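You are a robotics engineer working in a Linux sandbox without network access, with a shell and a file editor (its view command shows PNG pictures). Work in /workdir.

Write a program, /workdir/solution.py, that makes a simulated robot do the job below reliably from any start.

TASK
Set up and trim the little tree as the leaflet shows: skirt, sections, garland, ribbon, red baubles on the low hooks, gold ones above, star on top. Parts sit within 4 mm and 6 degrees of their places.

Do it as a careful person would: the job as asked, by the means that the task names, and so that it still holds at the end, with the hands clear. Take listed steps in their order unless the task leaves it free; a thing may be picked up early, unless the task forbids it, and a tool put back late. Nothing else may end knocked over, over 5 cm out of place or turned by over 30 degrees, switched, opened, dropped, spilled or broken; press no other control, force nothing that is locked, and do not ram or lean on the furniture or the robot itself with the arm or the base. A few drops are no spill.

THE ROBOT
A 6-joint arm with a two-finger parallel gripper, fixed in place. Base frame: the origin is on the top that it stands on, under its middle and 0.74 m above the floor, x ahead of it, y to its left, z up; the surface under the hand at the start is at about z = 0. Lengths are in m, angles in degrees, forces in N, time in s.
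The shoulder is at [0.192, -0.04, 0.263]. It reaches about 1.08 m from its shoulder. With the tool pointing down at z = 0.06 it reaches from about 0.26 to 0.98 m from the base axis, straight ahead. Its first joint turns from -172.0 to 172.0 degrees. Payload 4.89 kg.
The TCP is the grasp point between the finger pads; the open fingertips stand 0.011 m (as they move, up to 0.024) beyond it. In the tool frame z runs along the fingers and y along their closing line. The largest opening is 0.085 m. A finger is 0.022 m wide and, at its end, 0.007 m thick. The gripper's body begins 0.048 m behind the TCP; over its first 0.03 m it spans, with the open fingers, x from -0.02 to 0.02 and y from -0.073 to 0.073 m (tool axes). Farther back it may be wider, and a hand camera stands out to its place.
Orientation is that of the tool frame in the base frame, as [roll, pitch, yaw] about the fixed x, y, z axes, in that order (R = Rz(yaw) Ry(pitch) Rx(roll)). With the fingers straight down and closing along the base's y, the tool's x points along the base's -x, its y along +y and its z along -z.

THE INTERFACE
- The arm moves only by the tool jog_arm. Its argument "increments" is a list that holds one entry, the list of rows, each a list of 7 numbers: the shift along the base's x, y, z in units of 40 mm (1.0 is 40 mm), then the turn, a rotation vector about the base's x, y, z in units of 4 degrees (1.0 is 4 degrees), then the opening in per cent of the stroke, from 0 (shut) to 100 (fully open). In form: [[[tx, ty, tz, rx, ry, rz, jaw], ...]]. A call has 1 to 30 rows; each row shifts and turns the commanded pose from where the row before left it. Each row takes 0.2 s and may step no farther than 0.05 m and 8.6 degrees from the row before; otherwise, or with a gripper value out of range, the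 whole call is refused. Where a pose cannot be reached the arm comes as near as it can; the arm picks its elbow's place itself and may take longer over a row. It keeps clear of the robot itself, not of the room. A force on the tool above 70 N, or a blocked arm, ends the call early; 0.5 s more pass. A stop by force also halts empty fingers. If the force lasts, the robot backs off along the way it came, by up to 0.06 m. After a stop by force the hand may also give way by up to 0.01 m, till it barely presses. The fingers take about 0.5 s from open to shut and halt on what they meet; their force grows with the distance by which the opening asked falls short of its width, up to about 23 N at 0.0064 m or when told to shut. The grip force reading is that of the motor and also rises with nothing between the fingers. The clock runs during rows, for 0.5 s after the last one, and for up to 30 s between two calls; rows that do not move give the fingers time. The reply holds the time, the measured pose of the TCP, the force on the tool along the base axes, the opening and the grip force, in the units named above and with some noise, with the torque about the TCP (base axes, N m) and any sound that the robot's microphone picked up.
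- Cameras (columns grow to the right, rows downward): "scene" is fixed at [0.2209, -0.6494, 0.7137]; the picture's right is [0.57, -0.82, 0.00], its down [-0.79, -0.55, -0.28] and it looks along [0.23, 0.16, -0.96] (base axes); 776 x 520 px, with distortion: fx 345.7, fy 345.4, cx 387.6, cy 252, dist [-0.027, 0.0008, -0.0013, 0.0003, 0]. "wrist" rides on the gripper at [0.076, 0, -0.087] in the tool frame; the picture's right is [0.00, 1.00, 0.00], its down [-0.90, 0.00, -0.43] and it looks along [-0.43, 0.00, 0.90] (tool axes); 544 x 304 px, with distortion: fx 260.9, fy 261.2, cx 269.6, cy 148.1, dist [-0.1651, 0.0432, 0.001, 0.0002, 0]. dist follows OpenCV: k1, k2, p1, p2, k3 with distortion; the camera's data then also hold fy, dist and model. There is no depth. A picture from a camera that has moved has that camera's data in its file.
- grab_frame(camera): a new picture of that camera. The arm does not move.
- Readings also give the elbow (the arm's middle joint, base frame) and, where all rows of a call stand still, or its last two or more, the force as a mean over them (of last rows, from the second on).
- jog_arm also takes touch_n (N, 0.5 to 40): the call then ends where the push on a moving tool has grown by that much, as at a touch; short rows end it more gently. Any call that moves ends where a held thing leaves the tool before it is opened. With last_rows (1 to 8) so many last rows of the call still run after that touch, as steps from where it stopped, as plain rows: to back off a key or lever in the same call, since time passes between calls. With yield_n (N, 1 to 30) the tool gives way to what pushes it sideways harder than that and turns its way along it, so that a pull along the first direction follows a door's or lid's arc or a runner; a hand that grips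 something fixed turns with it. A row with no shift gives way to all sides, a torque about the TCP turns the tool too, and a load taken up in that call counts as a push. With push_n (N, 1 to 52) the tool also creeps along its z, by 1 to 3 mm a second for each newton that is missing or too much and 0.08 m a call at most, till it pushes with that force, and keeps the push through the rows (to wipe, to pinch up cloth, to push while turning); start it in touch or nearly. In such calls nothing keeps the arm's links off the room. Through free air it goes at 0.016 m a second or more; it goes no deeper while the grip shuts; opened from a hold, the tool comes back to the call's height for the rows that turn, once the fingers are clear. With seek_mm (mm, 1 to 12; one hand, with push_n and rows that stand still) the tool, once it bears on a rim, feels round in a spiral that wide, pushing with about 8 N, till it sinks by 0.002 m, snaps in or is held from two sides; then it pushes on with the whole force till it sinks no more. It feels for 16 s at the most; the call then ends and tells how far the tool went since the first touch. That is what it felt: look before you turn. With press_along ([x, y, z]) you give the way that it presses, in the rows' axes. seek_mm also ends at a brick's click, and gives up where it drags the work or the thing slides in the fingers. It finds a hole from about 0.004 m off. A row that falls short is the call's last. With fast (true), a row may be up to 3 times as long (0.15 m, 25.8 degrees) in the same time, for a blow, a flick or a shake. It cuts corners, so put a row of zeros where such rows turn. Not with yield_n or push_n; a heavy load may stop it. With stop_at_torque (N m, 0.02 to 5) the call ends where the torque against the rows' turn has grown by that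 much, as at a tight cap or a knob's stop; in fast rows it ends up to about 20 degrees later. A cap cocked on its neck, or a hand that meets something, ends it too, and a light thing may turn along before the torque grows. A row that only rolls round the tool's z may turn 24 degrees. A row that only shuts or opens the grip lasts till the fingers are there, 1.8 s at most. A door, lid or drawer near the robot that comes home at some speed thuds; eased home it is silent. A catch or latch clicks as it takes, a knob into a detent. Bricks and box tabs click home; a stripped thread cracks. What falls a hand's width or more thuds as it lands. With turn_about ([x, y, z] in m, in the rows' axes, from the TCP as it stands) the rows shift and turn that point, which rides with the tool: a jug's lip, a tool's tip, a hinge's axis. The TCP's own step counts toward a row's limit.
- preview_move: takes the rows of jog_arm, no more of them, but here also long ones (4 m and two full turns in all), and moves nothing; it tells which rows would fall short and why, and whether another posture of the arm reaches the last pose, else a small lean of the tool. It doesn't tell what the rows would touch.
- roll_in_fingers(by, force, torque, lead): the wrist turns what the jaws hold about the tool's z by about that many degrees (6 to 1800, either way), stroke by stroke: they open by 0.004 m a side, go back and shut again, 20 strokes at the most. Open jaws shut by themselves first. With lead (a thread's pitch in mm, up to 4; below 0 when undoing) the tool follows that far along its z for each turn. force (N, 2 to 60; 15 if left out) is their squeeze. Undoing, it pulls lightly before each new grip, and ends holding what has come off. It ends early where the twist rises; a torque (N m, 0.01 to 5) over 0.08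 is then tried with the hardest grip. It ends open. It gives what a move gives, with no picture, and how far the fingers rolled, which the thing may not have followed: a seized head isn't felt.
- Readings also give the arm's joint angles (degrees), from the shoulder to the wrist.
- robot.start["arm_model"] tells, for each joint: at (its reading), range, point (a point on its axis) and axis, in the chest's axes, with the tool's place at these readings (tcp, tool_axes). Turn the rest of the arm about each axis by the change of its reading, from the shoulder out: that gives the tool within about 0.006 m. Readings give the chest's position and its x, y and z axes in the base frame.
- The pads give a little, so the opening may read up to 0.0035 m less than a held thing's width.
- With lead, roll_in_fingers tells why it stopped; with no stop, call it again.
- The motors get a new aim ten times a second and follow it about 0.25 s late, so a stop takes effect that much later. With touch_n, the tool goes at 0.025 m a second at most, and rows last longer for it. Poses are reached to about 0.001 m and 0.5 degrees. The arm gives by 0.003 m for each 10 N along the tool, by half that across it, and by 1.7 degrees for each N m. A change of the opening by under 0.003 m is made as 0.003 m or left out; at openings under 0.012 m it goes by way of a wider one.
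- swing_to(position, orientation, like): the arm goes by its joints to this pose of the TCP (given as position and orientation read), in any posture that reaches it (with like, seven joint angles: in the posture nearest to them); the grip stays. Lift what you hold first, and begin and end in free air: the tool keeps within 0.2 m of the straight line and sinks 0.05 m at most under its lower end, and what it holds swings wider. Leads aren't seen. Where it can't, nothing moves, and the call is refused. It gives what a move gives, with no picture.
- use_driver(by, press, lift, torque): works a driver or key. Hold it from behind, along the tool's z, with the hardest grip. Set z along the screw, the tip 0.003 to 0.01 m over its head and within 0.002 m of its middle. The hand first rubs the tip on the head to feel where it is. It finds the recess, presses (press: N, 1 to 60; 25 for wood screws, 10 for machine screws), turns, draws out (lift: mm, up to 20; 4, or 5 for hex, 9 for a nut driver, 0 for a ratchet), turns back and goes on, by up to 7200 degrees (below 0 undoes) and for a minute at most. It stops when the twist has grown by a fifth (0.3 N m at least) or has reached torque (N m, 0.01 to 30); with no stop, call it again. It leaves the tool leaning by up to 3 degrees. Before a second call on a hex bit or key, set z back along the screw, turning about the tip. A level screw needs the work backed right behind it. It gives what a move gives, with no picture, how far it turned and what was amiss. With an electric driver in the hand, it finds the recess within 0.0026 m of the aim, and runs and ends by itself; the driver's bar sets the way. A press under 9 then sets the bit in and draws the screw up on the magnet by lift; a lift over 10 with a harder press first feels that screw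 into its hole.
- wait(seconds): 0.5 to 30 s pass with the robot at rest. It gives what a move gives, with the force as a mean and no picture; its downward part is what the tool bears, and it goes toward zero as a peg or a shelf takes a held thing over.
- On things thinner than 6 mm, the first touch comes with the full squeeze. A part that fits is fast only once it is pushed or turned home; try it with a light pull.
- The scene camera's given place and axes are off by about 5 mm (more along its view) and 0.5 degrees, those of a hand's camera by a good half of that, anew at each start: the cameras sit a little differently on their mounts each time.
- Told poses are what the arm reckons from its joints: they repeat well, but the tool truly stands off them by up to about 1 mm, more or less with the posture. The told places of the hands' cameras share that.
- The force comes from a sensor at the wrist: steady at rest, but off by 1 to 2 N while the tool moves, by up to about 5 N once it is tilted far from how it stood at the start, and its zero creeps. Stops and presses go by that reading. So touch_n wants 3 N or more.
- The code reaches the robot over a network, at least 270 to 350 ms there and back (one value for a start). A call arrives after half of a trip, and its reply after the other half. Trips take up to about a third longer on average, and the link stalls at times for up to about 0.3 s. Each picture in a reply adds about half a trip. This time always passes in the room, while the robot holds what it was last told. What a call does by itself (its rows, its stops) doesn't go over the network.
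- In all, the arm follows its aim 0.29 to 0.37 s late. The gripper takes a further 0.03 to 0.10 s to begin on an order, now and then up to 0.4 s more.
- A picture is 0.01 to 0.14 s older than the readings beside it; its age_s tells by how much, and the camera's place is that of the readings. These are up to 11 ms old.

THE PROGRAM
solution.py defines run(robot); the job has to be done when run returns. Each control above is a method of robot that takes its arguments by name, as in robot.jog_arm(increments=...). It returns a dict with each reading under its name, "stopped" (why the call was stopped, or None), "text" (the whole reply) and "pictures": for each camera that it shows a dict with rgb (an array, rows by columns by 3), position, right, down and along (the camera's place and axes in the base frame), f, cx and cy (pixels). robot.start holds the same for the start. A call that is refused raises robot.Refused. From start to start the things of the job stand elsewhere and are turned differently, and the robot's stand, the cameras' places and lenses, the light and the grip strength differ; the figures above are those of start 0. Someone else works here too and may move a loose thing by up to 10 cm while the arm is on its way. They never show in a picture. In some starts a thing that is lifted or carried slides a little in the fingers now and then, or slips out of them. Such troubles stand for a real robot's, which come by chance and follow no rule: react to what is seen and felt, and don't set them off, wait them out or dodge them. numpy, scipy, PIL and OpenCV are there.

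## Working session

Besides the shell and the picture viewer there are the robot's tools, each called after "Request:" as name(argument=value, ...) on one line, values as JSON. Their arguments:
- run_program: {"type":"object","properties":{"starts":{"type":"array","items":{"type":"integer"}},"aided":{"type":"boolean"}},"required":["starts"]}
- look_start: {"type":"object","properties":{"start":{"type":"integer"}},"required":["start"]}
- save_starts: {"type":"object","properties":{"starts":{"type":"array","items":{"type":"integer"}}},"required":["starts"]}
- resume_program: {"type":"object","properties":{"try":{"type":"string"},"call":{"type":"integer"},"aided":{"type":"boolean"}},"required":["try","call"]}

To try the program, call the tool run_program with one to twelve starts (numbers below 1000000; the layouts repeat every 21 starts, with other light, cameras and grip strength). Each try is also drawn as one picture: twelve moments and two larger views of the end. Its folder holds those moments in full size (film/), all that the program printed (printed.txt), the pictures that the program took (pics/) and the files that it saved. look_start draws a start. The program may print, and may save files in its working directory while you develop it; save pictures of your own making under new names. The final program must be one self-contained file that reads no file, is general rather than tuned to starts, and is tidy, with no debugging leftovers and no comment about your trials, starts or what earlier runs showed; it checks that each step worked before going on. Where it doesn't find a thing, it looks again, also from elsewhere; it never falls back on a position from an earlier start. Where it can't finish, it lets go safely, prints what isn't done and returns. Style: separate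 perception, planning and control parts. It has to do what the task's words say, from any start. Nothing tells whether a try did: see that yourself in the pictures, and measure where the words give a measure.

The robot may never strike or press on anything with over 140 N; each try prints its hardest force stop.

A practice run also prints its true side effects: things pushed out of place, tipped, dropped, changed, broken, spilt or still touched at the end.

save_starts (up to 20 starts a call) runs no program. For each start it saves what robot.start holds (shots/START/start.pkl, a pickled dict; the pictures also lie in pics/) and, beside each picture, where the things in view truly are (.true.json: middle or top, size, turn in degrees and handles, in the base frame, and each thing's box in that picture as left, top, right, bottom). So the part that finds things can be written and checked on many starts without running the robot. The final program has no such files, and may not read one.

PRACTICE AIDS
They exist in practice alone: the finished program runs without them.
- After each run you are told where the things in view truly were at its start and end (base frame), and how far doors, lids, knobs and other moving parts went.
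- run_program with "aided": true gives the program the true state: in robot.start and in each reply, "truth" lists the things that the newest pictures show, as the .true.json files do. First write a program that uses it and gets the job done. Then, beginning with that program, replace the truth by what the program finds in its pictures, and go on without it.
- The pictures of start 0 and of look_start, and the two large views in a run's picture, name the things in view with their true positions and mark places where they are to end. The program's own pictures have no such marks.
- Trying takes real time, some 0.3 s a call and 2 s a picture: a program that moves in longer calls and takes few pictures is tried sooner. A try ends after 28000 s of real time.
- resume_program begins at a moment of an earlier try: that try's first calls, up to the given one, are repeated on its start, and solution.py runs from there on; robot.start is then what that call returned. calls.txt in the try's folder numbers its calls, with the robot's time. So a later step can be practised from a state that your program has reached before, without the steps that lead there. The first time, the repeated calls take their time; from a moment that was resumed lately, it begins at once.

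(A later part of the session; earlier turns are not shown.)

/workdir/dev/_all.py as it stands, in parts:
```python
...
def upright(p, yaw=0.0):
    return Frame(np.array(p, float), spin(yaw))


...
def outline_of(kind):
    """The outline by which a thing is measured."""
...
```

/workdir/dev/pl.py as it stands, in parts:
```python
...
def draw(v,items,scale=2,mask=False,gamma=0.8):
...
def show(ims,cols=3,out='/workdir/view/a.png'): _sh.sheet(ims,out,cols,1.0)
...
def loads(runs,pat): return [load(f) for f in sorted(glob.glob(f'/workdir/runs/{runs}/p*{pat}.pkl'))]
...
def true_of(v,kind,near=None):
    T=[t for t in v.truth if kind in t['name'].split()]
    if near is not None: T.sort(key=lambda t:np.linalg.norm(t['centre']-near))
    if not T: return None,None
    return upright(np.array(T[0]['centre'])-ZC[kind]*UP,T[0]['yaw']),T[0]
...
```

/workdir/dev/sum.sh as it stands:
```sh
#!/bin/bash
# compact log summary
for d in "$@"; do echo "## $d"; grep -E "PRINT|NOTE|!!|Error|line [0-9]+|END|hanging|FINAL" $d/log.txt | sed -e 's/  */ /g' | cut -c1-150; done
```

Request:
run_program(starts=[62,63,67,69,70,72,76,77,82,64], aided=true)

```text
start 62: the program ran to its end; ended at 1319 s after 658 calls; force stops 0; side effects: none; picture: runs/039_start62/film.png
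truly, at the start (base frame, m): little tree stand middle [0.297, -0.515, 0.047], turned 98.0 degrees; mini red bauble middle [0.191, -0.35, 0.034], turned 75.0 degrees; mini red bauble middle [0.202, -0.306, 0.034], turned 75.0 degrees; large tree section middle [0.374, -0.911, 0.047], turned 95.0 degrees; mini red bauble middle [0.214, -0.261, 0.034], turned 75.0 degrees; mini red bauble middle [0.226, -0.217, 0.034], turned 75.0 degrees; small tree section middle [0.469, -0.061, 0.05], turned 91.0 degrees; mini gold bauble middle [0.146, -0.339, 0.034], turned 75.0 degrees; mini gold bauble middle [0.158, -0.294, 0.034], turned 75.0 degrees; wired bead garland middle [0.204, -0.664, 0.005], turned 88.0 degrees; mini gold bauble middle [0.17, -0.25, 0.034], turned 75.0 degrees; mini gold bauble middle [0.181, -0.205, 0.034], turned 75.0 degrees; middle tree section middle [0.425, -0.272, 0.044], turned 89.0 degrees; wired ribbon hoop middle [0.253, 0.001, 0.009], turned 81.0 degrees; star topper middle [0.216, -0.162, 0.049], turned 75.0 degrees; little tree skirt middle [0.435, -0.675, 0.022], turned 90.0 degrees
truly, at the end (base frame, m): mini red bauble middle [0.318, -0.634, 0.051], turned 10.0 degrees; mini red bauble middle [0.179, -0.535, 0.051], turned -80.0 degrees; large tree section middle [0.297, -0.515, 0.117], turned 100.0 degrees; mini red bauble middle [0.417, -0.494, 0.051], turned 100.0 degrees; mini red bauble middle [0.278, -0.396, 0.051], turned -171.0 degrees; small tree section middle [0.297, -0.514, 0.262], turned 93.0 degrees; mini gold bauble middle [0.203, -0.53, 0.125], turned -81.0 degrees; mini gold bauble middle [0.282, -0.42, 0.125], turned -171.0 degrees; wired bead garland middle [0.297, -0.514, 0.11], turned -38.0 degrees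; mini gold bauble middle [0.391, -0.499, 0.125], turned 99.0 degrees; mini gold bauble middle [0.313, -0.609, 0.125], turned 10.0 degrees; middle tree section middle [0.297, -0.515, 0.188], turned 99.0 degrees; wired ribbon hoop middle [0.298, -0.516, 0.184], turned -72.0 degrees; star topper middle [0.297, -0.514, 0.333], turned 11.0 degrees; little tree skirt middle [0.297, -0.516, 0.023], turned 96.0 degrees
Trouble: the star slipped out of the fingers.
Trouble: the hand met something on its way to the star.
Trouble: the hand met something on its way to the star.
The tree is set up and trimmed.

start 63: the program ran to its end; ended at 1601 s after 716 calls; force stops 0; side effects: none; picture: runs/039_start63/film.png
truly, at the start (base frame, m): little tree stand middle [0.369, -0.496, 0.047], turned 82.0 degrees; mini red bauble middle [0.247, -0.433, 0.034], turned 110.0 degrees; mini red bauble middle [0.232, -0.39, 0.034], turned 110.0 degrees; large tree section middle [0.298, -0.888, 0.047], turned 93.0 degrees; mini red bauble middle [0.216, -0.346, 0.034], turned 110.0 degrees; mini red bauble middle [0.2, -0.303, 0.034], turned 110.0 degrees; small tree section middle [0.47, -0.042, 0.05], turned 102.0 degrees; mini gold bauble middle [0.204, -0.449, 0.034], turned 110.0 degrees; mini gold bauble middle [0.188, -0.405, 0.034], turned 110.0 degrees; wired bead garland middle [0.204, -0.636, 0.005], turned 84.0 degrees; mini gold bauble middle [0.173, -0.362, 0.034], turned 110.0 degrees; mini gold bauble middle [0.157, -0.319, 0.034], turned 110.0 degrees; middle tree section middle [0.419, -0.277, 0.044], turned 91.0 degrees; wired ribbon hoop middle [0.302, -0.06, 0.009], turned 53.0 degrees; star topper middle [0.161, -0.264, 0.049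], turned 110.0 degrees; little tree skirt middle [0.388, -0.665, 0.022], turned 84.0 degrees
truly, at the end (base frame, m): mini red bauble middle [0.281, -0.414, 0.051], turned 46.0 degrees; mini red bauble middle [0.451, -0.407, 0.051], turned -43.0 degrees; large tree section middle [0.369, -0.496, 0.117], turned 48.0 degrees; mini red bauble middle [0.458, -0.577, 0.051], turned 47.0 degrees; mini red bauble middle [0.288, -0.584, 0.051], turned 137.0 degrees; small tree section middle [0.369, -0.496, 0.262], turned 102.0 degrees; mini gold bauble middle [0.44, -0.56, 0.125], turned -132.0 degrees; mini gold bauble middle [0.434, -0.425, 0.125], turned 137.0 degrees; wired bead garland middle [0.368, -0.496, 0.11], turned 72.0 degrees; mini gold bauble middle [0.299, -0.431, 0.125], turned -132.0 degrees; mini gold bauble middle [0.305, -0.566, 0.125], turned -43.0 degrees; middle tree section middle [0.369, -0.496, 0.188], turned 137.0 degrees; wired ribbon hoop middle [0.368, -0.495, 0.184], turned 170.0 degrees; star topper middle [0.369, -0.495, 0.333], turned 48.0 degrees; little tree skirt middle [0.369, -0.496, 0.023], turned 87.0 degrees
Trouble: the middle section has shifted in the fingers.
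Trouble: the middle section slipped out of the fingers.
Trouble: the gold bauble 4 is not in its place.
Trouble: the red bauble 4 is not in its place.
The tree is set up and trimmed.

start 67: the program ran to its end; ended at 1161 s after 543 calls; force stops 0; side effects: none; picture: runs/039_start67/film.png
truly, at the start (base frame, m): little tree stand middle [0.373, -0.485, 0.047], turned 88.0 degrees; mini red bauble middle [0.187, -0.36, 0.034], turned 68.0 degrees; mini red bauble middle [0.205, -0.317, 0.034], turned 68.0 degrees; large tree section middle [0.324, -0.922, 0.047], turned 113.0 degrees; mini red bauble middle [0.222, -0.275, 0.034], turned 68.0 degrees; mini red bauble middle [0.24, -0.232, 0.034], turned 68.0 degrees; small tree section middle [0.456, -0.065, 0.05], turned 93.0 degrees; mini gold bauble middle [0.145, -0.343, 0.034], turned 68.0 degrees; mini gold bauble middle [0.162, -0.3, 0.034], turned 68.0 degrees; wired bead garland middle [0.217, -0.651, 0.005], turned 93.0 degrees; mini gold bauble middle [0.18, -0.257, 0.034], turned 68.0 degrees; mini gold bauble middle [0.197, -0.215, 0.034], turned 68.0 degrees; middle tree section middle [0.432, -0.27, 0.044], turned 92.0 degrees; wired ribbon hoop middle [0.303, -0.048, 0.009], turned 94.0 degrees; star topper middle [0.237, -0.177, 0.049], turned 68.0 degrees; little tree skirt middle [0.422, -0.641, 0.022], turned 90.0 degrees
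truly, at the end (base frame, m): mini red bauble middle [0.487, -0.525, 0.051], turned 70.0 degrees; large tree section middle [0.373, -0.485, 0.117], turned 71.0 degrees; mini red bauble middle [0.26, -0.445, 0.051], turned -109.0 degrees; mini red bauble middle [0.413, -0.372, 0.051], turned 160.0 degrees; small tree section middle [0.373, -0.485, 0.262], turned 93.0 degrees; mini gold bauble middle [0.283, -0.453, 0.125], turned -110.0 degrees; wired bead garland middle [0.374, -0.484, 0.11], turned 179.0 degrees; mini gold bauble middle [0.406, -0.396, 0.125], turned 160.0 degrees; mini gold bauble middle [0.463, -0.518, 0.125], turned 69.0 degrees; middle tree section middle [0.373, -0.485, 0.188], turned 70.0 degrees; wired ribbon hoop middle [0.373, -0.485, 0.184], turned 145.0 degrees; star topper middle [0.373, -0.485, 0.333], turned -109.0 degrees; little tree skirt middle [0.373, -0.486, 0.023], turned 94.0 degrees
Trouble: the skirt slipped out of the fingers.
Trouble: the middle section has shifted in the fingers.
The tree is set up and trimmed.

start 69: the program ran to its end; ended at 1039 s after 477 calls; force stops 0; side effects: none; picture: runs/039_start69/film.png
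truly, at the start (base frame, m): little tree stand middle [0.376, -0.493, 0.047], turned 108.0 degrees; mini red bauble middle [0.193, -0.439, 0.034], turned 83.0 degrees; mini red bauble middle [0.199, -0.393, 0.034], turned 83.0 degrees; large tree section middle [0.278, -0.919, 0.047], turned 76.0 degrees; mini red bauble middle [0.205, -0.347, 0.034], turned 83.0 degrees; mini red bauble middle [0.211, -0.302, 0.034], turned 83.0 degrees; small tree section middle [0.461, -0.059, 0.05], turned 81.0 degrees; mini gold bauble middle [0.148, -0.433, 0.034], turned 83.0 degrees; mini gold bauble middle [0.154, -0.387, 0.034], turned 83.0 degrees; wired bead garland middle [0.207, -0.656, 0.005], turned 91.0 degrees; mini gold bauble middle [0.16, -0.341, 0.034], turned 83.0 degrees; mini gold bauble middle [0.165, -0.296, 0.034], turned 83.0 degrees; middle tree section middle [0.412, -0.275, 0.044], turned 95.0 degrees; wired ribbon hoop middle [0.239, -0.039, 0.009], turned 93.0 degrees; star topper middle [0.195, -0.249, 0.049], turned 83.0 degrees; little tree skirt middle [0.417, -0.667, 0.022], turned 86.0 degrees
truly, at the end (base frame, m): mini red bauble middle [0.255, -0.492, 0.051], turned 91.0 degrees; mini red bauble middle [0.497, -0.494, 0.051], turned 90.0 degrees; large tree section middle [0.376, -0.493, 0.117], turned 90.0 degrees; mini red bauble middle [0.377, -0.373, 0.051], turned -179.0 degrees; mini red bauble middle [0.376, -0.614, 0.051], turned -1.0 degrees; small tree section middle [0.376, -0.493, 0.262], turned 86.0 degrees; mini gold bauble middle [0.377, -0.589, 0.125], turned 1.0 degrees; mini gold bauble middle [0.281, -0.494, 0.125], turned -89.0 degrees; wired bead garland middle [0.375, -0.493, 0.109], turned -74.0 degrees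; mini gold bauble middle [0.472, -0.493, 0.125], turned 90.0 degrees; mini gold bauble middle [0.376, -0.398, 0.125], turned -179.0 degrees; middle tree section middle [0.377, -0.493, 0.188], turned 90.0 degrees; wired ribbon hoop middle [0.378, -0.496, 0.184], turned 91.0 degrees; star topper middle [0.376, -0.493, 0.333], turned -90.0 degrees; little tree skirt middle [0.376, -0.493, 0.023], turned 87.0 degrees
The tree is set up and trimmed.

start 70: the program ran to its end; ended at 1421 s after 658 calls; force stops 0; side effects: none; picture: runs/039_start70/film.png
truly, at the start (base frame, m): little tree stand middle [0.361, -0.493, 0.047], turned 69.0 degrees; mini red bauble middle [0.143, -0.383, 0.034], turned 74.0 degrees; mini red bauble middle [0.156, -0.339, 0.034], turned 74.0 degrees; large tree section middle [0.326, -0.925, 0.047], turned 82.0 degrees; mini red bauble middle [0.168, -0.295, 0.034], turned 74.0 degrees; mini red bauble middle [0.181, -0.251, 0.034], turned 74.0 degrees; small tree section middle [0.464, -0.044, 0.05], turned 97.0 degrees; mini gold bauble middle [0.099, -0.37, 0.034], turned 74.0 degrees; mini gold bauble middle [0.111, -0.326, 0.034], turned 74.0 degrees; wired bead garland middle [0.233, -0.674, 0.005], turned 79.0 degrees; mini gold bauble middle [0.124, -0.282, 0.034], turned 74.0 degrees; mini gold bauble middle [0.137, -0.238, 0.034], turned 74.0 degrees; middle tree section middle [0.429, -0.285, 0.044], turned 87.0 degrees; wired ribbon hoop middle [0.303, -0.014, 0.009], turned 86.0 degrees; star topper middle [0.173, -0.196, 0.049], turned 74.0 degrees; little tree skirt middle [0.444, -0.669, 0.022], turned 85.0 degrees
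truly, at the end (base frame, m): mini red bauble middle [0.215, -0.515, 0.051], turned -100.0 degrees; mini red bauble middle [0.452, -0.556, 0.052], turned -95.0 degrees; large tree section middle [0.333, -0.536, 0.117], turned 80.0 degrees; mini red bauble middle [0.353, -0.417, 0.051], turned 171.0 degrees; small tree section middle [0.333, -0.536, 0.262], turned 103.0 degrees; mini gold bauble middle [0.239, -0.521, 0.125], turned -99.0 degrees; wired bead garland middle [0.333, -0.536, 0.11], turned 100.0 degrees; mini gold bauble middle [0.427, -0.551, 0.125], turned 80.0 degrees; mini gold bauble middle [0.348, -0.442, 0.125], turned 171.0 degrees; middle tree section middle [0.333, -0.536, 0.188], turned 81.0 degrees; wired ribbon hoop middle [0.334, -0.537, 0.184], turned 101.0 degrees; star topper middle [0.333, -0.536, 0.333], turned -99.0 degrees; little tree skirt middle [0.333, -0.536, 0.023], turned 78.0 degrees
Trouble: the large section slipped out of the fingers.
Trouble: the ribbon slipped out of the fingers.
Trouble: the red bauble 2 slipped out of the fingers.
Trouble: the red bauble 2 is not in its place.
The tree is set up and trimmed.

start 72: the program ran to its end; ended at 1308 s after 576 calls; force stops 0; side effects: none; picture: runs/039_start72/film.png
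truly, at the start (base frame, m): little tree stand middle [0.292, -0.491, 0.047], turned 113.0 degrees; mini red bauble middle [0.21, -0.36, 0.034], turned 96.0 degrees; mini red bauble middle [0.206, -0.314, 0.034], turned 96.0 degrees; large tree section middle [0.297, -0.923, 0.047], turned 109.0 degrees; mini red bauble middle [0.201, -0.268, 0.034], turned 96.0 degrees; mini red bauble middle [0.196, -0.223, 0.034], turned 96.0 degrees; small tree section middle [0.449, -0.056, 0.05], turned 96.0 degrees; mini gold bauble middle [0.165, -0.365, 0.034], turned 96.0 degrees; mini gold bauble middle [0.16, -0.319, 0.034], turned 96.0 degrees; wired bead garland middle [0.222, -0.662, 0.005], turned 91.0 degrees; mini gold bauble middle [0.155, -0.273, 0.034], turned 96.0 degrees; mini gold bauble middle [0.15, -0.228, 0.034], turned 96.0 degrees; middle tree section middle [0.405, -0.272, 0.044], turned 86.0 degrees; wired ribbon hoop middle [0.187, -0.064, 0.009], turned 93.0 degrees; star topper middle [0.167, -0.175, 0.049], turned 96.0 degrees; little tree skirt middle [0.431, -0.671, 0.022], turned 89.0 degrees
truly, at the end (base frame, m): mini red bauble middle [0.384, -0.413, 0.051], turned 130.0 degrees; mini red bauble middle [0.37, -0.583, 0.051], turned 40.0 degrees; large tree section middle [0.292, -0.491, 0.117], turned 130.0 degrees; mini red bauble middle [0.215, -0.399, 0.051], turned -140.0 degrees; small tree section middle [0.292, -0.492, 0.262], turned 93.0 degrees; mini gold bauble middle [0.219, -0.554, 0.125], turned 131.0 degrees; mini gold bauble middle [0.23, -0.419, 0.125], turned -140.0 degrees; wired bead garland middle [0.291, -0.49, 0.11], turned 13.0 degrees; mini gold bauble middle [0.354, -0.564, 0.125], turned 41.0 degrees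; mini gold bauble middle [0.364, -0.43, 0.125], turned 130.0 degrees; middle tree section middle [0.292, -0.492, 0.188], turned 131.0 degrees; wired ribbon hoop middle [0.292, -0.49, 0.184], turned 74.0 degrees; star topper middle [0.292, -0.492, 0.333], turned -51.0 degrees; little tree skirt middle [0.291, -0.491, 0.023], turned 93.0 degrees; bauble holder middle [0.176, -0.271, 0.014], turned 97.0 degrees
Trouble: there is no way to carry the gold bauble 1.
Trouble: there is no room to set the gold bauble 1 in.
Trouble: there is no place to look from.
Trouble: there is no place to look from.
Trouble: there is no place to look from.
The tree is set up and trimmed.

start 76: the program ran to its end; ended at 1012 s after 478 calls; force stops 0; side effects: none; picture: runs/039_start76/film.png
truly, at the start (base frame, m): little tree stand middle [0.281, -0.496, 0.047], turned 66.0 degrees; mini red bauble middle [0.196, -0.348, 0.034], turned 72.0 degrees; mini red bauble middle [0.21, -0.304, 0.034], turned 72.0 degrees; large tree section middle [0.37, -0.919, 0.047], turned 87.0 degrees; mini red bauble middle [0.224, -0.26, 0.034], turned 72.0 degrees; mini red bauble middle [0.238, -0.216, 0.034], turned 72.0 degrees; small tree section middle [0.459, -0.058, 0.05], turned 104.0 degrees; mini gold bauble middle [0.152, -0.334, 0.034], turned 72.0 degrees; mini gold bauble middle [0.166, -0.29, 0.034], turned 72.0 degrees; wired bead garland middle [0.23, -0.681, 0.005], turned 81.0 degrees; mini gold bauble middle [0.18, -0.246, 0.034], turned 72.0 degrees; mini gold bauble middle [0.194, -0.202, 0.034], turned 72.0 degrees; middle tree section middle [0.431, -0.29, 0.044], turned 90.0 degrees; wired ribbon hoop middle [0.202, -0.036, 0.009], turned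 65.0 degrees; star topper middle [0.231, -0.161, 0.049], turned 72.0 degrees; little tree skirt middle [0.435, -0.675, 0.022], turned 90.0 degrees
truly, at the end (base frame, m): mini red bauble middle [0.395, -0.455, 0.051], turned 110.0 degrees; mini red bauble middle [0.323, -0.609, 0.051], turned 20.0 degrees; large tree section middle [0.282, -0.497, 0.117], turned 110.0 degrees; mini red bauble middle [0.168, -0.538, 0.051], turned -70.0 degrees; mini red bauble middle [0.24, -0.383, 0.051], turned -160.0 degrees; small tree section middle [0.282, -0.496, 0.262], turned 103.0 degrees; mini gold bauble middle [0.371, -0.464, 0.125], turned 110.0 degrees; mini gold bauble middle [0.314, -0.586, 0.125], turned 20.0 degrees; wired bead garland middle [0.282, -0.496, 0.11], turned -170.0 degrees; mini gold bauble middle [0.192, -0.529, 0.125], turned -70.0 degrees; mini gold bauble middle [0.249, -0.406, 0.125], turned -160.0 degrees; middle tree section middle [0.282, -0.496, 0.188], turned 110.0 degrees; wired ribbon hoop middle [0.281, -0.498, 0.184], turned 117.0 degrees; star topper middle [0.281, -0.496, 0.333], turned -161.0 degrees; little tree skirt middle [0.281, -0.497, 0.023], turned 87.0 degrees; bauble holder middle [0.202, -0.252, 0.014], turned 72.0 degrees
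The tree is set up and trimmed.

start 77: the program ran to its end; ended at 1185 s after 542 calls; force stops 0; side effects: none; picture: runs/039_start77/film.png
truly, at the start (base frame, m): little tree stand middle [0.287, -0.516, 0.047], turned 98.0 degrees; mini red bauble middle [0.261, -0.399, 0.034], turned 88.0 degrees; mini red bauble middle [0.262, -0.353, 0.034], turned 88.0 degrees; large tree section middle [0.341, -0.907, 0.047], turned 96.0 degrees; mini red bauble middle [0.264, -0.307, 0.034], turned 88.0 degrees; mini red bauble middle [0.265, -0.261, 0.034], turned 88.0 degrees; small tree section middle [0.46, -0.06, 0.05], turned 82.0 degrees; mini gold bauble middle [0.215, -0.398, 0.034], turned 88.0 degrees; mini gold bauble middle [0.216, -0.352, 0.034], turned 88.0 degrees; wired bead garland middle [0.223, -0.665, 0.005], turned 86.0 degrees; mini gold bauble middle [0.218, -0.306, 0.034], turned 88.0 degrees; mini gold bauble middle [0.219, -0.26, 0.034], turned 88.0 degrees; middle tree section middle [0.425, -0.285, 0.044], turned 90.0 degrees; wired ribbon hoop middle [0.253, -0.069, 0.009], turned 72.0 degrees; star topper middle [0.244, -0.211, 0.049], turned 88.0 degrees; little tree skirt middle [0.453, -0.66, 0.022], turned 91.0 degrees
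truly, at the end (base frame, m): mini red bauble middle [0.407, -0.51, 0.051], turned -88.0 degrees; mini red bauble middle [0.167, -0.522, 0.051], turned -86.0 degrees; large tree section middle [0.287, -0.516, 0.117], turned 93.0 degrees; mini red bauble middle [0.282, -0.396, 0.051], turned -178.0 degrees; small tree section middle [0.287, -0.516, 0.262], turned 73.0 degrees; mini gold bauble middle [0.192, -0.521, 0.125], turned -86.0 degrees; wired bead garland middle [0.287, -0.517, 0.11], turned 90.0 degrees; mini gold bauble middle [0.382, -0.511, 0.125], turned 93.0 degrees; mini gold bauble middle [0.282, -0.421, 0.125], turned -178.0 degrees; middle tree section middle [0.287, -0.516, 0.188], turned 93.0 degrees; wired ribbon hoop middle [0.287, -0.516, 0.184], turned 134.0 degrees; star topper middle [0.287, -0.516, 0.333], turned 3.0 degrees; little tree skirt middle [0.286, -0.517, 0.023], turned 98.0 degrees
Trouble: the red bauble 1 is not in its place.
The tree is set up and trimmed.

start 82: the program ran to its end; ended at 1090 s after 492 calls; force stops 0; side effects: none; picture: runs/039_start82/film.png
truly, at the start (base frame, m): little tree stand middle [0.312, -0.467, 0.047], turned 89.0 degrees; mini red bauble middle [0.218, -0.376, 0.034], turned 92.0 degrees; mini red bauble middle [0.216, -0.33, 0.034], turned 92.0 degrees; large tree section middle [0.353, -0.92, 0.047], turned 110.0 degrees; mini red bauble middle [0.215, -0.284, 0.034], turned 92.0 degrees; mini red bauble middle [0.213, -0.238, 0.034], turned 92.0 degrees; small tree section middle [0.468, -0.058, 0.05], turned 104.0 degrees; mini gold bauble middle [0.172, -0.377, 0.034], turned 92.0 degrees; mini gold bauble middle [0.17, -0.331, 0.034], turned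 92.0 degrees; wired bead garland middle [0.213, -0.661, 0.005], turned 92.0 degrees; mini gold bauble middle [0.169, -0.285, 0.034], turned 92.0 degrees; mini gold bauble middle [0.167, -0.239, 0.034], turned 92.0 degrees; middle tree section middle [0.436, -0.281, 0.044], turned 91.0 degrees; wired ribbon hoop middle [0.285, -0.048, 0.009], turned 109.0 degrees; star topper middle [0.189, -0.188, 0.049], turned 92.0 degrees; little tree skirt middle [0.39, -0.661, 0.022], turned 86.0 degrees
truly, at the end (base frame, m): mini red bauble middle [0.39, -0.559, 0.051], turned -147.0 degrees; mini red bauble middle [0.404, -0.389, 0.051], turned 130.0 degrees; large tree section middle [0.312, -0.467, 0.117], turned 130.0 degrees; mini red bauble middle [0.22, -0.545, 0.051], turned -50.0 degrees; mini red bauble middle [0.234, -0.375, 0.051], turned -139.0 degrees; small tree section middle [0.312, -0.466, 0.262], turned 107.0 degrees; mini gold bauble middle [0.238, -0.529, 0.125], turned 130.0 degrees; mini gold bauble middle [0.373, -0.54, 0.125], turned 40.0 degrees; wired bead garland middle [0.311, -0.466, 0.11], turned -137.0 degrees; mini gold bauble middle [0.25, -0.394, 0.125], turned -140.0 degrees; mini gold bauble middle [0.385, -0.406, 0.125], turned 130.0 degrees; middle tree section middle [0.312, -0.467, 0.188], turned 130.0 degrees; wired ribbon hoop middle [0.312, -0.466, 0.184], turned 122.0 degrees; star topper middle [0.312, -0.467, 0.333], turned 40.0 degrees; little tree skirt middle [0.312, -0.468, 0.023], turned 91.0 degrees
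The tree is set up and trimmed.

start 64: the program ran to its end; ended at 986 s after 467 calls; force stops 0; side effects: none; picture: runs/039_start64/film.png
truly, at the start (base frame, m): little tree stand middle [0.313, -0.498, 0.047], turned 68.0 degrees; mini red bauble middle [0.255, -0.326, 0.034], turned 88.0 degrees; mini red bauble middle [0.257, -0.281, 0.034], turned 88.0 degrees; large tree section middle [0.304, -0.911, 0.047], turned 99.0 degrees; mini red bauble middle [0.259, -0.235, 0.034], turned 88.0 degrees; mini red bauble middle [0.26, -0.189, 0.034], turned 88.0 degrees; small tree section middle [0.456, -0.054, 0.05], turned 88.0 degrees; mini gold bauble middle [0.209, -0.325, 0.034], turned 88.0 degrees; mini gold bauble middle [0.211, -0.279, 0.034], turned 88.0 degrees; wired bead garland middle [0.231, -0.659, 0.005], turned 91.0 degrees; mini gold bauble middle [0.213, -0.233, 0.034], turned 88.0 degrees; mini gold bauble middle [0.214, -0.187, 0.034], turned 88.0 degrees; middle tree section middle [0.43, -0.266, 0.044], turned 90.0 degrees; wired ribbon hoop middle [0.293, -0.023, 0.009], turned 82.0 degrees; star topper middle [0.239, -0.138, 0.049], turned 88.0 degrees; little tree skirt middle [0.408, -0.669, 0.022], turned 91.0 degrees
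truly, at the end (base frame, m): mini red bauble middle [0.236, -0.406, 0.051], turned -140.0 degrees; large tree section middle [0.313, -0.498, 0.117], turned 130.0 degrees; mini red bauble middle [0.405, -0.42, 0.051], turned 130.0 degrees; mini red bauble middle [0.391, -0.59, 0.051], turned 40.0 degrees; small tree section middle [0.313, -0.497, 0.262], turned 93.0 degrees; mini gold bauble middle [0.252, -0.425, 0.125], turned -140.0 degrees; mini gold bauble middle [0.386, -0.436, 0.125], turned 130.0 degrees; wired bead garland middle [0.314, -0.498, 0.11], turned -152.0 degrees; mini gold bauble middle [0.375, -0.57, 0.125], turned 40.0 degrees; mini gold bauble middle [0.24, -0.559, 0.125], turned -50.0 degrees; middle tree section middle [0.313, -0.498, 0.188], turned 40.0 degrees; wired ribbon hoop middle [0.313, -0.497, 0.184], turned 94.0 degrees; star topper middle [0.313, -0.497, 0.333], turned -50.0 degrees; little tree skirt middle [0.315, -0.497, 0.023], turned 85.0 degrees; bauble holder middle [0.235, -0.237, 0.014], turned 88.0 degrees
The tree is set up and trimmed.
```

```bash
cd /workdir; dev/sum.sh runs/039* | uniq -c | cut -c6-
```

```text
 1 ## runs/039_start62
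 1 NOTE push ribbon 2.9
 1 NOTE push ribbon 2.7
 1 NOTE push ribbon 2.6
 1 NOTE slip at [ 0.2875 -0.2356 0.1489] from [ 0.2166 -0.1646 0.01 ]
 1 PRINT Trouble: the star slipped out of the fingers.
 2 PRINT Trouble: the hand met something on its way to the star.
 1 NOTE lean 3.5 err -2 -2 -2 y-1 tilt 0/1
 1 PRINT The tree is set up and trimmed.
 1 FINAL bauble tilts [1, 0, 1, 1, 0, 1, 1, 0]
 1 END t 1318.8 cpu 128
 1 ## runs/039_start63
 1 PRINT Trouble: the middle section has shifted in the fingers.
 1 NOTE slip at [ 0.42 -0.2761 0.1369] from [ 0.4204 -0.2765 -0. ]
 1 PRINT Trouble: the middle section slipped out of the fingers.
 1 NOTE push ribbon 3.1
 1  !! MOVED p097_gold_hang_check_bauble large tree section [ 0. 0. 0. -3.] 0
 1  !! MOVED p097_gold_hang_check_bauble small tree section [ 0. 0. 0. -4.] 0
 1  !! MOVED p097_gold_hang_check_bauble middle tree section [-1. 0. 0. -5.] 0
 1  !! MOVED p097_gold_hang_check_bauble wired ribbon hoop [ 0. 1. 0. -5.] 1
 1  fix gold !!NO 0.09/65 [ 0.327 -0.58 0.096] yaw -25.4 tilt 1.3 err -111 -17 -1 y-70 tilt 1/1 
 1  fix gold !!NO 0.13/65 [ 0.3037 -0.5643 0.0954] yaw -45.0 tilt 3.1 err -132 -2 -2 y-90 tilt 3/1 
 1  fix gold !!NO 0.13/65 [ 0.3043 -0.5645 0.0956] yaw -45.0 tilt 3.1 err -132 -3 -1 y-90 tilt 3/1 
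 1  fix gold !!NO 0.18/65 [ 0.3032 -0.5609 0.0968] yaw -44.9 tilt 3.6 err -133 1 -0 y-90 tilt 4/1 
 1  fix gold !!NO 0.17/65 [ 0.3007 -0.5612 0.0953] yaw -45.4 tilt 1.1 err -1 -133 -2 y89 tilt 1/0 
 1 PRINT Trouble: the gold bauble 4 is not in its place.
 1  fix red !!NO 0.23/65 [ 0.2799 -0.5884 0.0233] yaw -47.1 tilt 1.3 err -7 -4 0 y-6 tilt 1/1 
 1  fix red !!NO 0.24/65 [ 0.28 -0.5883 0.0233] yaw -45.5 tilt 0.3 err -7 -4 0 y-5 tilt 0/1 
 1  fix red !!NO 0.23/65 [ 0.2797 -0.5887 0.0229] yaw -45.8 tilt 0.6 err -7 -4 -0 y-5 tilt 1/1 
 1  fix red !!NO 0.18/65 [ 0.2812 -0.5912 0.0225] yaw -45.3 tilt 0.4 err -6 -7 -1 y-4 tilt 0/1 
 1  fix red !!NO 0.17/65 [ 0.28 -0.5891 0.0226] yaw -45.5 tilt 0.6 err -7 -5 -0 y-4 tilt 1/1 
 1 PRINT Trouble: the red bauble 4 is not in its place.
 1 NOTE shift red bauble 4
 1 NOTE lean -3.2 err -1 -0 -1 y0 tilt 0/2
 1 NOTE push star 9.0
 1 NOTE push star 9.1
 1 NOTE push star 8.6
 1 NOTE lean 3.6 err -1 -0 -1 y0 tilt 0/2
 1 NOTE lean 3.4 err -1 -1 -1 y1 tilt 0/1
 1 PRINT The tree is set up and trimmed.
 1 FINAL bauble tilts [1, 0, 0, 1, 0, 0, 0, 0, 0, 0, 0]
 1 END t 1600.3 cpu 169
 1 ## runs/039_start64
 1 NOTE lean -4.0 err 0 -0 -1 y0 tilt 0/1
 1  !! preview refused [ 0.211 -0.372 0.106]
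 1 NOTE lean -3.6 err -1 -2 -1 y0 tilt 0/1
 1 PRINT The tree is set up and trimmed.
 1 FINAL bauble tilts [1, 1, 1, 1, 1, 0, 1, 1]
 1 END t 985.3 cpu 95
 1 ## runs/039_start67
 1 NOTE slip at [ 0.3621 -0.5637 0.1788] from [ 0.422 -0.6402 -0. ]
 1 PRINT Trouble: the skirt slipped out of the fingers.
 1 PRINT Trouble: the middle section has shifted in the fingers.
 1 NOTE push ribbon 2.2
 1 NOTE lean -3.1 err -0 1 -1 y1 tilt 0/1
 1  fix gold !!NO 0.25/48 [ 0.2063 -0.2249 0.0322] yaw 68.1 tilt 1.9 err 0 0 -2 y0 tilt 2/2 change [ 0.6 -0. -0.4] [ 0.8 -1.5 0. ]
 1 PRINT The tree is set up and trimmed.
 1 FINAL bauble tilts [1, 1, 0, 1, 1, 0, 0, 1]
 1 END t 1159.8 cpu 107
 1 ## runs/039_start69
 1 NOTE lean -8.4 err 0 1 -2 y1 tilt 0/7
 1 PRINT The tree is set up and trimmed.
 1 FINAL bauble tilts [1, 1, 0, 1, 0, 1, 1, 1]
 1 END t 1038.6 cpu 105
 1 ## runs/039_start70
 1 NOTE slip at [ 0.3294 -0.8354 0.2033] from [ 0.3241 -0.9254 -0. ]
 1 PRINT Trouble: the large section slipped out of the fingers.
 1 NOTE slip at [ 0.379 -0.0902 0.1288] from [ 0.3039 -0.0137 -0. ]
 1 PRINT Trouble: the ribbon slipped out of the fingers.
 1 NOTE lean -3.4 err -1 0 -1 y0 tilt 0/1
 1 NOTE lean 3.0 err -2 -0 -1 y-1 tilt 0/1
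 1 NOTE slip at [ 0.4652 -0.5603 0.0628] from [ 0.1539 -0.3403 0.0051]
 1 PRINT Trouble: the red bauble 2 slipped out of the fingers.
 1  fix red !!NO 0.13/65 [ 0.4514 -0.5605 0.0206] yaw 80.2 tilt 0.3 err -83 7 39 y-3 tilt 0/109 
 1  fix red !!NO 0.13/65 [ 0.4519 -0.5598 0.0204] yaw 79.7 tilt 3.2 err -82 7 38 y-3 tilt 3/109 
 1  fix red !!NO 0.12/65 [ 0.4517 -0.5606 0.0204] yaw 80.1 tilt 1.1 err -82 7 38 y-3 tilt 1/109 
 1  fix red !!NO 0.17/65 [ 0.4521 -0.5527 0.0211] yaw 79.6 tilt 3.8 err -82 13 39 y-3 tilt 4/109 
 1  fix red !!NO 0.10/61 [ 0.4514 -0.5561 0.0213] yaw 80.3 tilt 0.1 err -83 12 39 y-3 tilt 0/109 
 1 PRINT Trouble: the red bauble 2 is not in its place.
 1 NOTE shift red bauble 2
 1 NOTE lean -4.0 err -1 -1 -3 y-5 tilt 0/5
 1 NOTE lean -3.8 err -3 -0 -3 y-5 tilt 0/5
 1 PRINT The tree is set up and trimmed.
 1 FINAL bauble tilts [1, 5, 1, 0, 1, 1, 1, 2]
 1 END t 1420.8 cpu 147
 1 ## runs/039_start72
 1 NOTE push ribbon 2.3
 1 NOTE lean -3.6 err -3 -1 -1 y0 tilt 0/1
 1 PRINT Trouble: there is no way to carry the gold bauble 1.
 1 PRINT Trouble: there is no room to set the gold bauble 1 in.
 3 PRINT Trouble: there is no place to look from.
 1 NOTE lean -3.8 err -1 2 -1 y-0 tilt 0/1
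 1 PRINT The tree is set up and trimmed.
 1 FINAL bauble tilts [2, 1, 1, 1, 1, 1, 1, 1]
 1 END t 1307.7 cpu 202
 1 ## runs/039_start76
 1 NOTE push ribbon 2.6
 1 NOTE lean 3.1 err 1 1 -1 y-1 tilt 0/1
 1 PRINT The tree is set up and trimmed.
 1 FINAL bauble tilts [0, 1, 1, 0, 0, 0, 0, 1]
 1 END t 1011.3 cpu 108
 1 ## runs/039_start77
 1 NOTE push garland 2.1
 1  !! MOVED p059_red_take_gauge large tree section [ 0. 0. 0. -5.] 0
 1  !! MOVED p059_red_take_gauge small tree section [ 1. 0. 0. -5.] 0
 1  !! MOVED p059_red_take_gauge middle tree section [ 0. 0. 0. -4.] 0
 1  fix red !!NO 0.09/65 [ 0.4073 -0.4962 0.0216] yaw 99.6 tilt 0.0 err -19 -43 40 y85 tilt 0/106 
 1  fix red !!NO 0.11/65 [ 0.4105 -0.5118 0.0202] yaw 92.1 tilt 2.9 err -15 -60 38 y77 tilt 3/106 
 1  fix red !!NO 0.11/65 [ 0.4089 -0.5105 0.0214] yaw 92.6 tilt 0.7 err -17 -58 39 y78 tilt 1/106 
 1  fix red !!NO 0.19/65 [ 0.4097 -0.5112 0.0209] yaw 92.5 tilt 0.9 err -16 -59 39 y77 tilt 1/106 
 1  fix red !!NO 0.15/65 [ 0.4092 -0.5081 0.0212] yaw 92.4 tilt 1.2 err -17 -56 39 y77 tilt 1/106 
 1 PRINT Trouble: the red bauble 1 is not in its place.
 1  fix middle !!NO 0.11/37 [ 0.2874 -0.5184 0.1447] yaw 9.0 tilt 0.0 err 0 -2 0 y6 tilt 0/0 
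 1 PRINT The tree is set up and trimmed.
 1 FINAL bauble tilts [0, 0, 0, 0, 0, 0, 0, 0]
 1 END t 1184.0 cpu 127
 1 ## runs/039_start82
 1 NOTE lean -4.1 err -2 -1 -1 y1 tilt 0/1
 1 NOTE shift red bauble 1
 1 NOTE lean -4.2 err -0 -1 -2 y0 tilt 0/1
 1 PRINT The tree is set up and trimmed.
 1 FINAL bauble tilts [1, 1, 1, 0, 1, 1, 1, 1]
 1 END t 1089.0 cpu 143
```

```bash
cd /workdir && grep -n "" runs/039_start63/log.txt | sed -e 's/  */ /g' | awk '/== middle/{c++} c>=1 && n<32{print;n++}' | cut -c1-190; echo ...; grep -n "" runs/039_start63/log.txt | sed -e 's/  */ /g' | awk '/p092_/{f=1} f&&n<60{print;n++}' | cut -c1-190
```

```text
79:== middle t 244.3 cpu 47
80: # p026_middle_locate_sight t 248.4 hand [ 0.464 -0.277 0.187] [180. -20. -0.]
81: fix middle OK 0.54/48 [ 0.4203 -0.2765 -0. ] yaw 1.2 tilt 0.0 err 1 0 -1 y0 tilt 0/0 
82: grip middle section [15. -0. 0.] world [16. -0. -0.]
83: # p027_middle_take_close_on t 257.5 hand [ 0.42 -0.277 0.122] [16. -0. 0.]
84: fix middle OK 0.63/42 [ 0.4204 -0.2765 -0. ] yaw 1.1 tilt 0.0 err 1 0 -1 y0 tilt 0/0 
85: jog {'touch_n': 5} t 260.5 [0.4202, -0.276, 0.0969] left [ 0.2 -0.5 -0.3] F [0.5, -0.2, 0.5] gap 0.0432 None
86: jog {'touch_n': 5} t 264.3 [0.4203, -0.2763, 0.0776] left [ 0.1 -0.2 -1. ] F [0.5, -0.2, 0.4] gap 0.0432 None
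87: shut to 0.0189
88:PRINT Trouble: the middle section has shifted in the fingers.
89: jog {'touch_n': 10} t 271.4 [0.42, -0.2761, 0.1369] left [ 0.2 0.2 -0. ] F [0.2, 0.0, -0.2] gap 0.0 stopped in row 9: the held thing left the tool; the commanded pose is 
90:NOTE slip at [ 0.42 -0.2761 0.1369] from [ 0.4204 -0.2765 -0. ]
91:PRINT Trouble: the middle section slipped out of the fingers.
92: jog {'touch_n': 10} t 274.7 [0.4201, -0.2765, 0.1764] left [-0.1 0.4 0.5] F [0.4, 0.0, 0.1] gap 0.0 None
93: # p028_middle_build_check_tree t 278.6 hand [ 0.324 -0.494 0.392] [ 0. -20. 0.]
94: # p029_middle_build_check_tree t 286.0 hand [ 0.416 -0.495 0.392] [-180. -20. -0.]
95: fix large OK 0.34/96 [ 0.3697 -0.4951 0.0705] yaw -39.9 tilt 0.0 err -0 1 0 y0 tilt 0/0 
96:== middle t 286.0 cpu 50
97: # p030_middle_locate_sight t 291.6 hand [ 0.334 -0.276 0.192] [180. 20. 0.]
98: # p031_middle_locate_sight t 295.9 hand [ 0.376 -0.202 0.192] [120. 20. 0.]
99: # p032_middle_locate_sight t 301.7 hand [ 0.377 -0.351 0.192] [-120. 20. 0.]
100: fix middle OK 0.61/137 [ 0.423 -0.2916 -0. ] yaw 5.6 tilt 0.0 err -0 0 -1 y-0 tilt 0/0 
101: grip middle section [15. -0. 0.] world [21. -0. -0.]
102: # p033_middle_take_close_on t 316.4 hand [ 0.423 -0.291 0.122] [21. 0. -0.]
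103: fix middle OK 0.65/42 [ 0.4239 -0.2917 -0. ] yaw 5.7 tilt 0.0 err 1 0 -1 y-0 tilt 0/0 
104: jog {'touch_n': 5} t 319.4 [0.4239, -0.2922, 0.0965] left [0. 0.5 0.1] F [0.2, -0.1, 0.8] gap 0.0432 None
105: jog {'touch_n': 5} t 323.3 [0.4241, -0.2923, 0.0769] left [-0.2 0.6 -0.3] F [0.4, -0.3, 1.1] gap 0.0432 None
106: shut to 0.0189
107: # p034_middle_take_gauge t 327.5 hand [ 0.424 -0.292 0.097] [21. -0. 0.]
108: fix middle OK 0.71/29 [ 0.4234 -0.2911 0.0203] yaw 5.7 tilt 0.7 err 1 1 1 y-0 tilt 1/0 change [-0.6 0.3 -0. ] [-0.1 1. -0.1]
109: # p035_middle_bring_gauge t 334.1 hand [ 0.37 -0.496 0.258] [65. -1. -0.]
110: fix middle OK 0.49/28 [ 0.3706 -0.4956 0.1818] yaw 51.5 tilt 0.6 err 1 1 1 y-1 tilt 1/0 change [ 0.2 -0.4 0.2] [-0. -0.8 1.9]
...
289: # p092_gold_hang_look_at_hook t 927.8 hand [ 0.303 -0.573 0.269] [-130. 5. 0.]
290: fix middle OK 0.24/36 [ 0.3702 -0.4953 0.1443] yaw 64.8 tilt 0.0 err 0 1 -0 y15 tilt 0/0 
291: # p093_gold_locate_sight t 932.8 hand [ 0.224 -0.317 0.152] [-135. -20. 0.]
292: fix tray OK 0.58/167 [ 0.1931 -0.3482 -0. ] yaw 110.5 tilt 0.0 
293: grip gold bauble 4 [-120. 49. 0.] world [-10. 49. -0.]
294: # p094_gold_take_close_on t 946.5 hand [ 0.202 -0.32 0.066] [-10. 49. -0.]
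295: fix gold OK 0.61/65 [ 0.1548 -0.3138 0.0052] yaw 110.7 tilt 0.1 err -0 0 -1 y1 tilt 0/0 
296: jog {'touch_n': 5} t 949.5 [0.1813, -0.3177, 0.048] left [ 0.5 -0.5 0.2] F [-1.1, -0.5, 1.8] gap 0.0344 None
297: jog {'touch_n': 5} t 953.3 [0.1662, -0.3156, 0.0355] left [ 0.7 -0.1 -0.5] F [-1.1, -0.1, 2.0] gap 0.0344 None
298: shut to 0.028
299: # p095_gold_take_gauge t 958.9 hand [ 0.184 -0.319 0.061] [-10. 49. -0.]
300: fix gold OK 0.65/53 [ 0.1711 -0.3155 0.0315] yaw 109.7 tilt 2.5 err -2 0 -1 y-0 tilt 3/3 change [1.8 0.7 0.5] [-1.4 -2.4 -0.9]
301: # p096_gold_bring_gauge t 974.3 hand [ 0.304 -0.618 0.144] [-147. 49. -4.]
302: fix gold OK 0.39/51 [ 0.3153 -0.6104 0.115 ] yaw -23.5 tilt 2.3 err 2 2 -0 y2 tilt 2/1 change [0. 0. 0.2] [-1.9 -1.2 1.7]
303: # p097_gold_hang_check_bauble t 988.7 hand [ 0.306 -0.633 0.251] [-115. 30. 0.]
304: !! MOVED p097_gold_hang_check_bauble large tree section [ 0. 0. 0. -3.] 0
305: !! MOVED p097_gold_hang_check_bauble small tree section [ 0. 0. 0. -4.] 0
306: !! MOVED p097_gold_hang_check_bauble middle tree section [-1. 0. 0. -5.] 0
307: !! MOVED p097_gold_hang_check_bauble wired ribbon hoop [ 0. 1. 0. -5.] 1
308: hung 0.09 [-3.4 -0.1 0. ] lat -1.3 err -111 -17 -1 y-70 tilt 1/1
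309: fix gold !!NO 0.09/65 [ 0.327 -0.58 0.096] yaw -25.4 tilt 1.3 err -111 -17 -1 y-70 tilt 1/1 
310: # p098_gold_check_bauble_look_at_hook t 992.2 hand [ 0.326 -0.588 0.269] [-115. 5. -0.]
311: fix middle OK 0.33/36 [ 0.3696 -0.4948 0.1443] yaw 45.2 tilt 0.0 err 1 1 -0 y0 tilt 0/0 
312: # p099_gold_hang_check_bauble t 997.3 hand [ 0.261 -0.604 0.251] [-135. 30. -0.]
313: hung 0.13 [ 2.9 -0.8 -0.6] lat 3.1 err -132 -2 -2 y-90 tilt 3/1
314: fix gold !!NO 0.13/65 [ 0.3037 -0.5643 0.0954] yaw -45.0 tilt 3.1 err -132 -2 -2 y-90 tilt 3/1 
315: # p100_gold_check_bauble_check_place t 1000.1 hand [ 0.262 -0.604 0.252] [-135. 30. -0.]
316: hung 0.13 [ 3.5 -0.5 -0.4] lat 3.1 err -132 -3 -1 y-90 tilt 3/1
317: fix gold !!NO 0.13/65 [ 0.3043 -0.5645 0.0956] yaw -45.0 tilt 3.1 err -132 -3 -1 y-90 tilt 3/1 
318: # p101_gold_check_bauble_check_place t 1003.6 hand [ 0.291 -0.594 0.207] [-110. 25. 0.]
319: hung 0.18 [0.3 1.3 0.8] lat 3.6 err -133 1 -0 y-90 tilt 4/1
320: fix gold !!NO 0.18/65 [ 0.3032 -0.5609 0.0968] yaw -44.9 tilt 3.6 err -133 1 -0 y-90 tilt 4/1 
321: # p102_gold_check_bauble_check_place t 1007.7 hand [ 0.271 -0.574 0.206] [-160. 25. -0.]
322: hung 0.17 [-1.8 -0.8 -0.7] lat 1.0 err -1 -133 -2 y89 tilt 1/0
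323: fix gold !!NO 0.17/65 [ 0.3007 -0.5612 0.0953] yaw -45.4 tilt 1.1 err -1 -133 -2 y89 tilt 1/0 
324:PRINT Trouble: the gold bauble 4 is not in its place.
325: jog {'touch_n': 10} t 1011.5 [0.2708, -0.5737, 0.2447] left [-0.2 -0.3 1.1] F [0.9, 0.3, -0.1] gap 0.0371 None
326: # p103_gold_build_check_tree t 1021.6 hand [ 0.324 -0.496 0.394] [ 0. -20. 0.]
327: # p104_gold_build_check_tree t 1029.0 hand [ 0.415 -0.495 0.392] [180. -20. -0.]
328: fix large OK 0.28/49 [ 0.3665 -0.5053 0.0703] yaw 43.8 tilt 0.0 err -2 -9 -0 y-3 tilt 0/0 
329: # p105_gold_build_check_tree t 1037.9 hand [ 0.321 -0.505 0.392] [ -0. -20. 0.]
330: # p106_gold_build_check_tree t 1046.8 hand [ 0.412 -0.506 0.391] [-180. -20. -0.]
331: fix large OK 0.28/72 [ 0.3658 -0.5041 0.0703] yaw -38.4 tilt 0.0 err -3 -8 -0 y5 tilt 0/0 
332:== gold t 1046.8 cpu 112
333: # p107_gold_locate_sight t 1052.9 hand [ 0.268 -0.562 0.197] [-180. 30. 0.]
334: # p108_gold_locate_sight t 1060.7 hand [ 0.281 -0.645 0.145] [ 75. -60. 0.]
335: # p109_gold_locate_sight t 1067.9 hand [ 0.339 -0.625 0.228] [-60. 30. -0.]
336: fix ball OK 0.73/40 [ 0.3441 -0.6461 0.0013] yaw 0.0 tilt 0.0 err -9 13 18 tilt 0/103 
337: # p110_gold_locate_sight t 1072.0 hand [ 0.353 -0.664 0.106] [-60. 20. 0.]
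338: # p111_gold_locate_sight t 1086.7 hand [ 0.334 -0.663 0.107] [-120. 20. -0.]
339: # p112_gold_locate_sight t 1096.4 hand [ 0.323 -0.666 0.104] [ 45. -10. -0.]
340: fix ball OK 0.82/120 [ 0.3462 -0.6475 -0.0002] yaw 0.0 tilt 0.0 err -7 11 17 tilt 0/103 
341: fix loop OK 0.52/75 [ 0.3383 -0.6353 0.0172] yaw 41.0 tilt 102.9 err -0 1 -0 tilt 103/103 
342: # p113_gold_hang_look_at_hook t 1103.3 hand [ 0.237 -0.635 0.232] [ 45. -45. -0.]
343: fix middle OK 0.18/36 [ 0.3663 -0.5042 0.1444] yaw 42.3 tilt 0.0 err -3 -8 -0 y-3 tilt 0/0 
344: grip gold bauble 4 [-37. -60. -25.] world [-45. 41. -0.]
345: # p114_gold_take_close_on t 1113.8 hand [ 0.374 -0.674 0.066] [-45. 41. -0.]
346: fix gold OK 0.68/65 [ 0.3378 -0.6351 0.0163] yaw 40.7 tilt 102.6 err -1 1 -1 y-0 tilt 103/103 
347: jog {'touch_n': 5} t 1116.8 [0.3603, -0.663, 0.0459] left [0.7 0.1 0.1] F [-0.7, -0.2, 1.8] gap 0.0344 None
348: jog {'touch_n': 5} t 1120.7 [0.3509, -0.6528, 0.0298] left [ 1. -0.8 1. ] F [-0.8, -0.4, 2.3] gap 0.0344 None
```

```bash
cd /workdir && cat > /tmp/s7.py <<'EOF'
exec(open('/workdir/dev/pl.py').read())
ims=[]
for p,k,f in (('092*','middle',upright([0.3702,-0.4953,0.1443],64.8)),('096*','middle',None),('103*','large',upright([0.3665,-0.5053,0.0703],43.8)),('104*','large',upright([0.3665,-0.5053,0.0703],43.8))):
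    v=loads('039_start63',p)[0]
    f=f or true_of(v,k)[0]
    ims.append(draw(v,[(outline_of(k),f)],1.5))
show(ims,2)
EOF
python3 /tmp/s7.py
```

```text
(no output)
```

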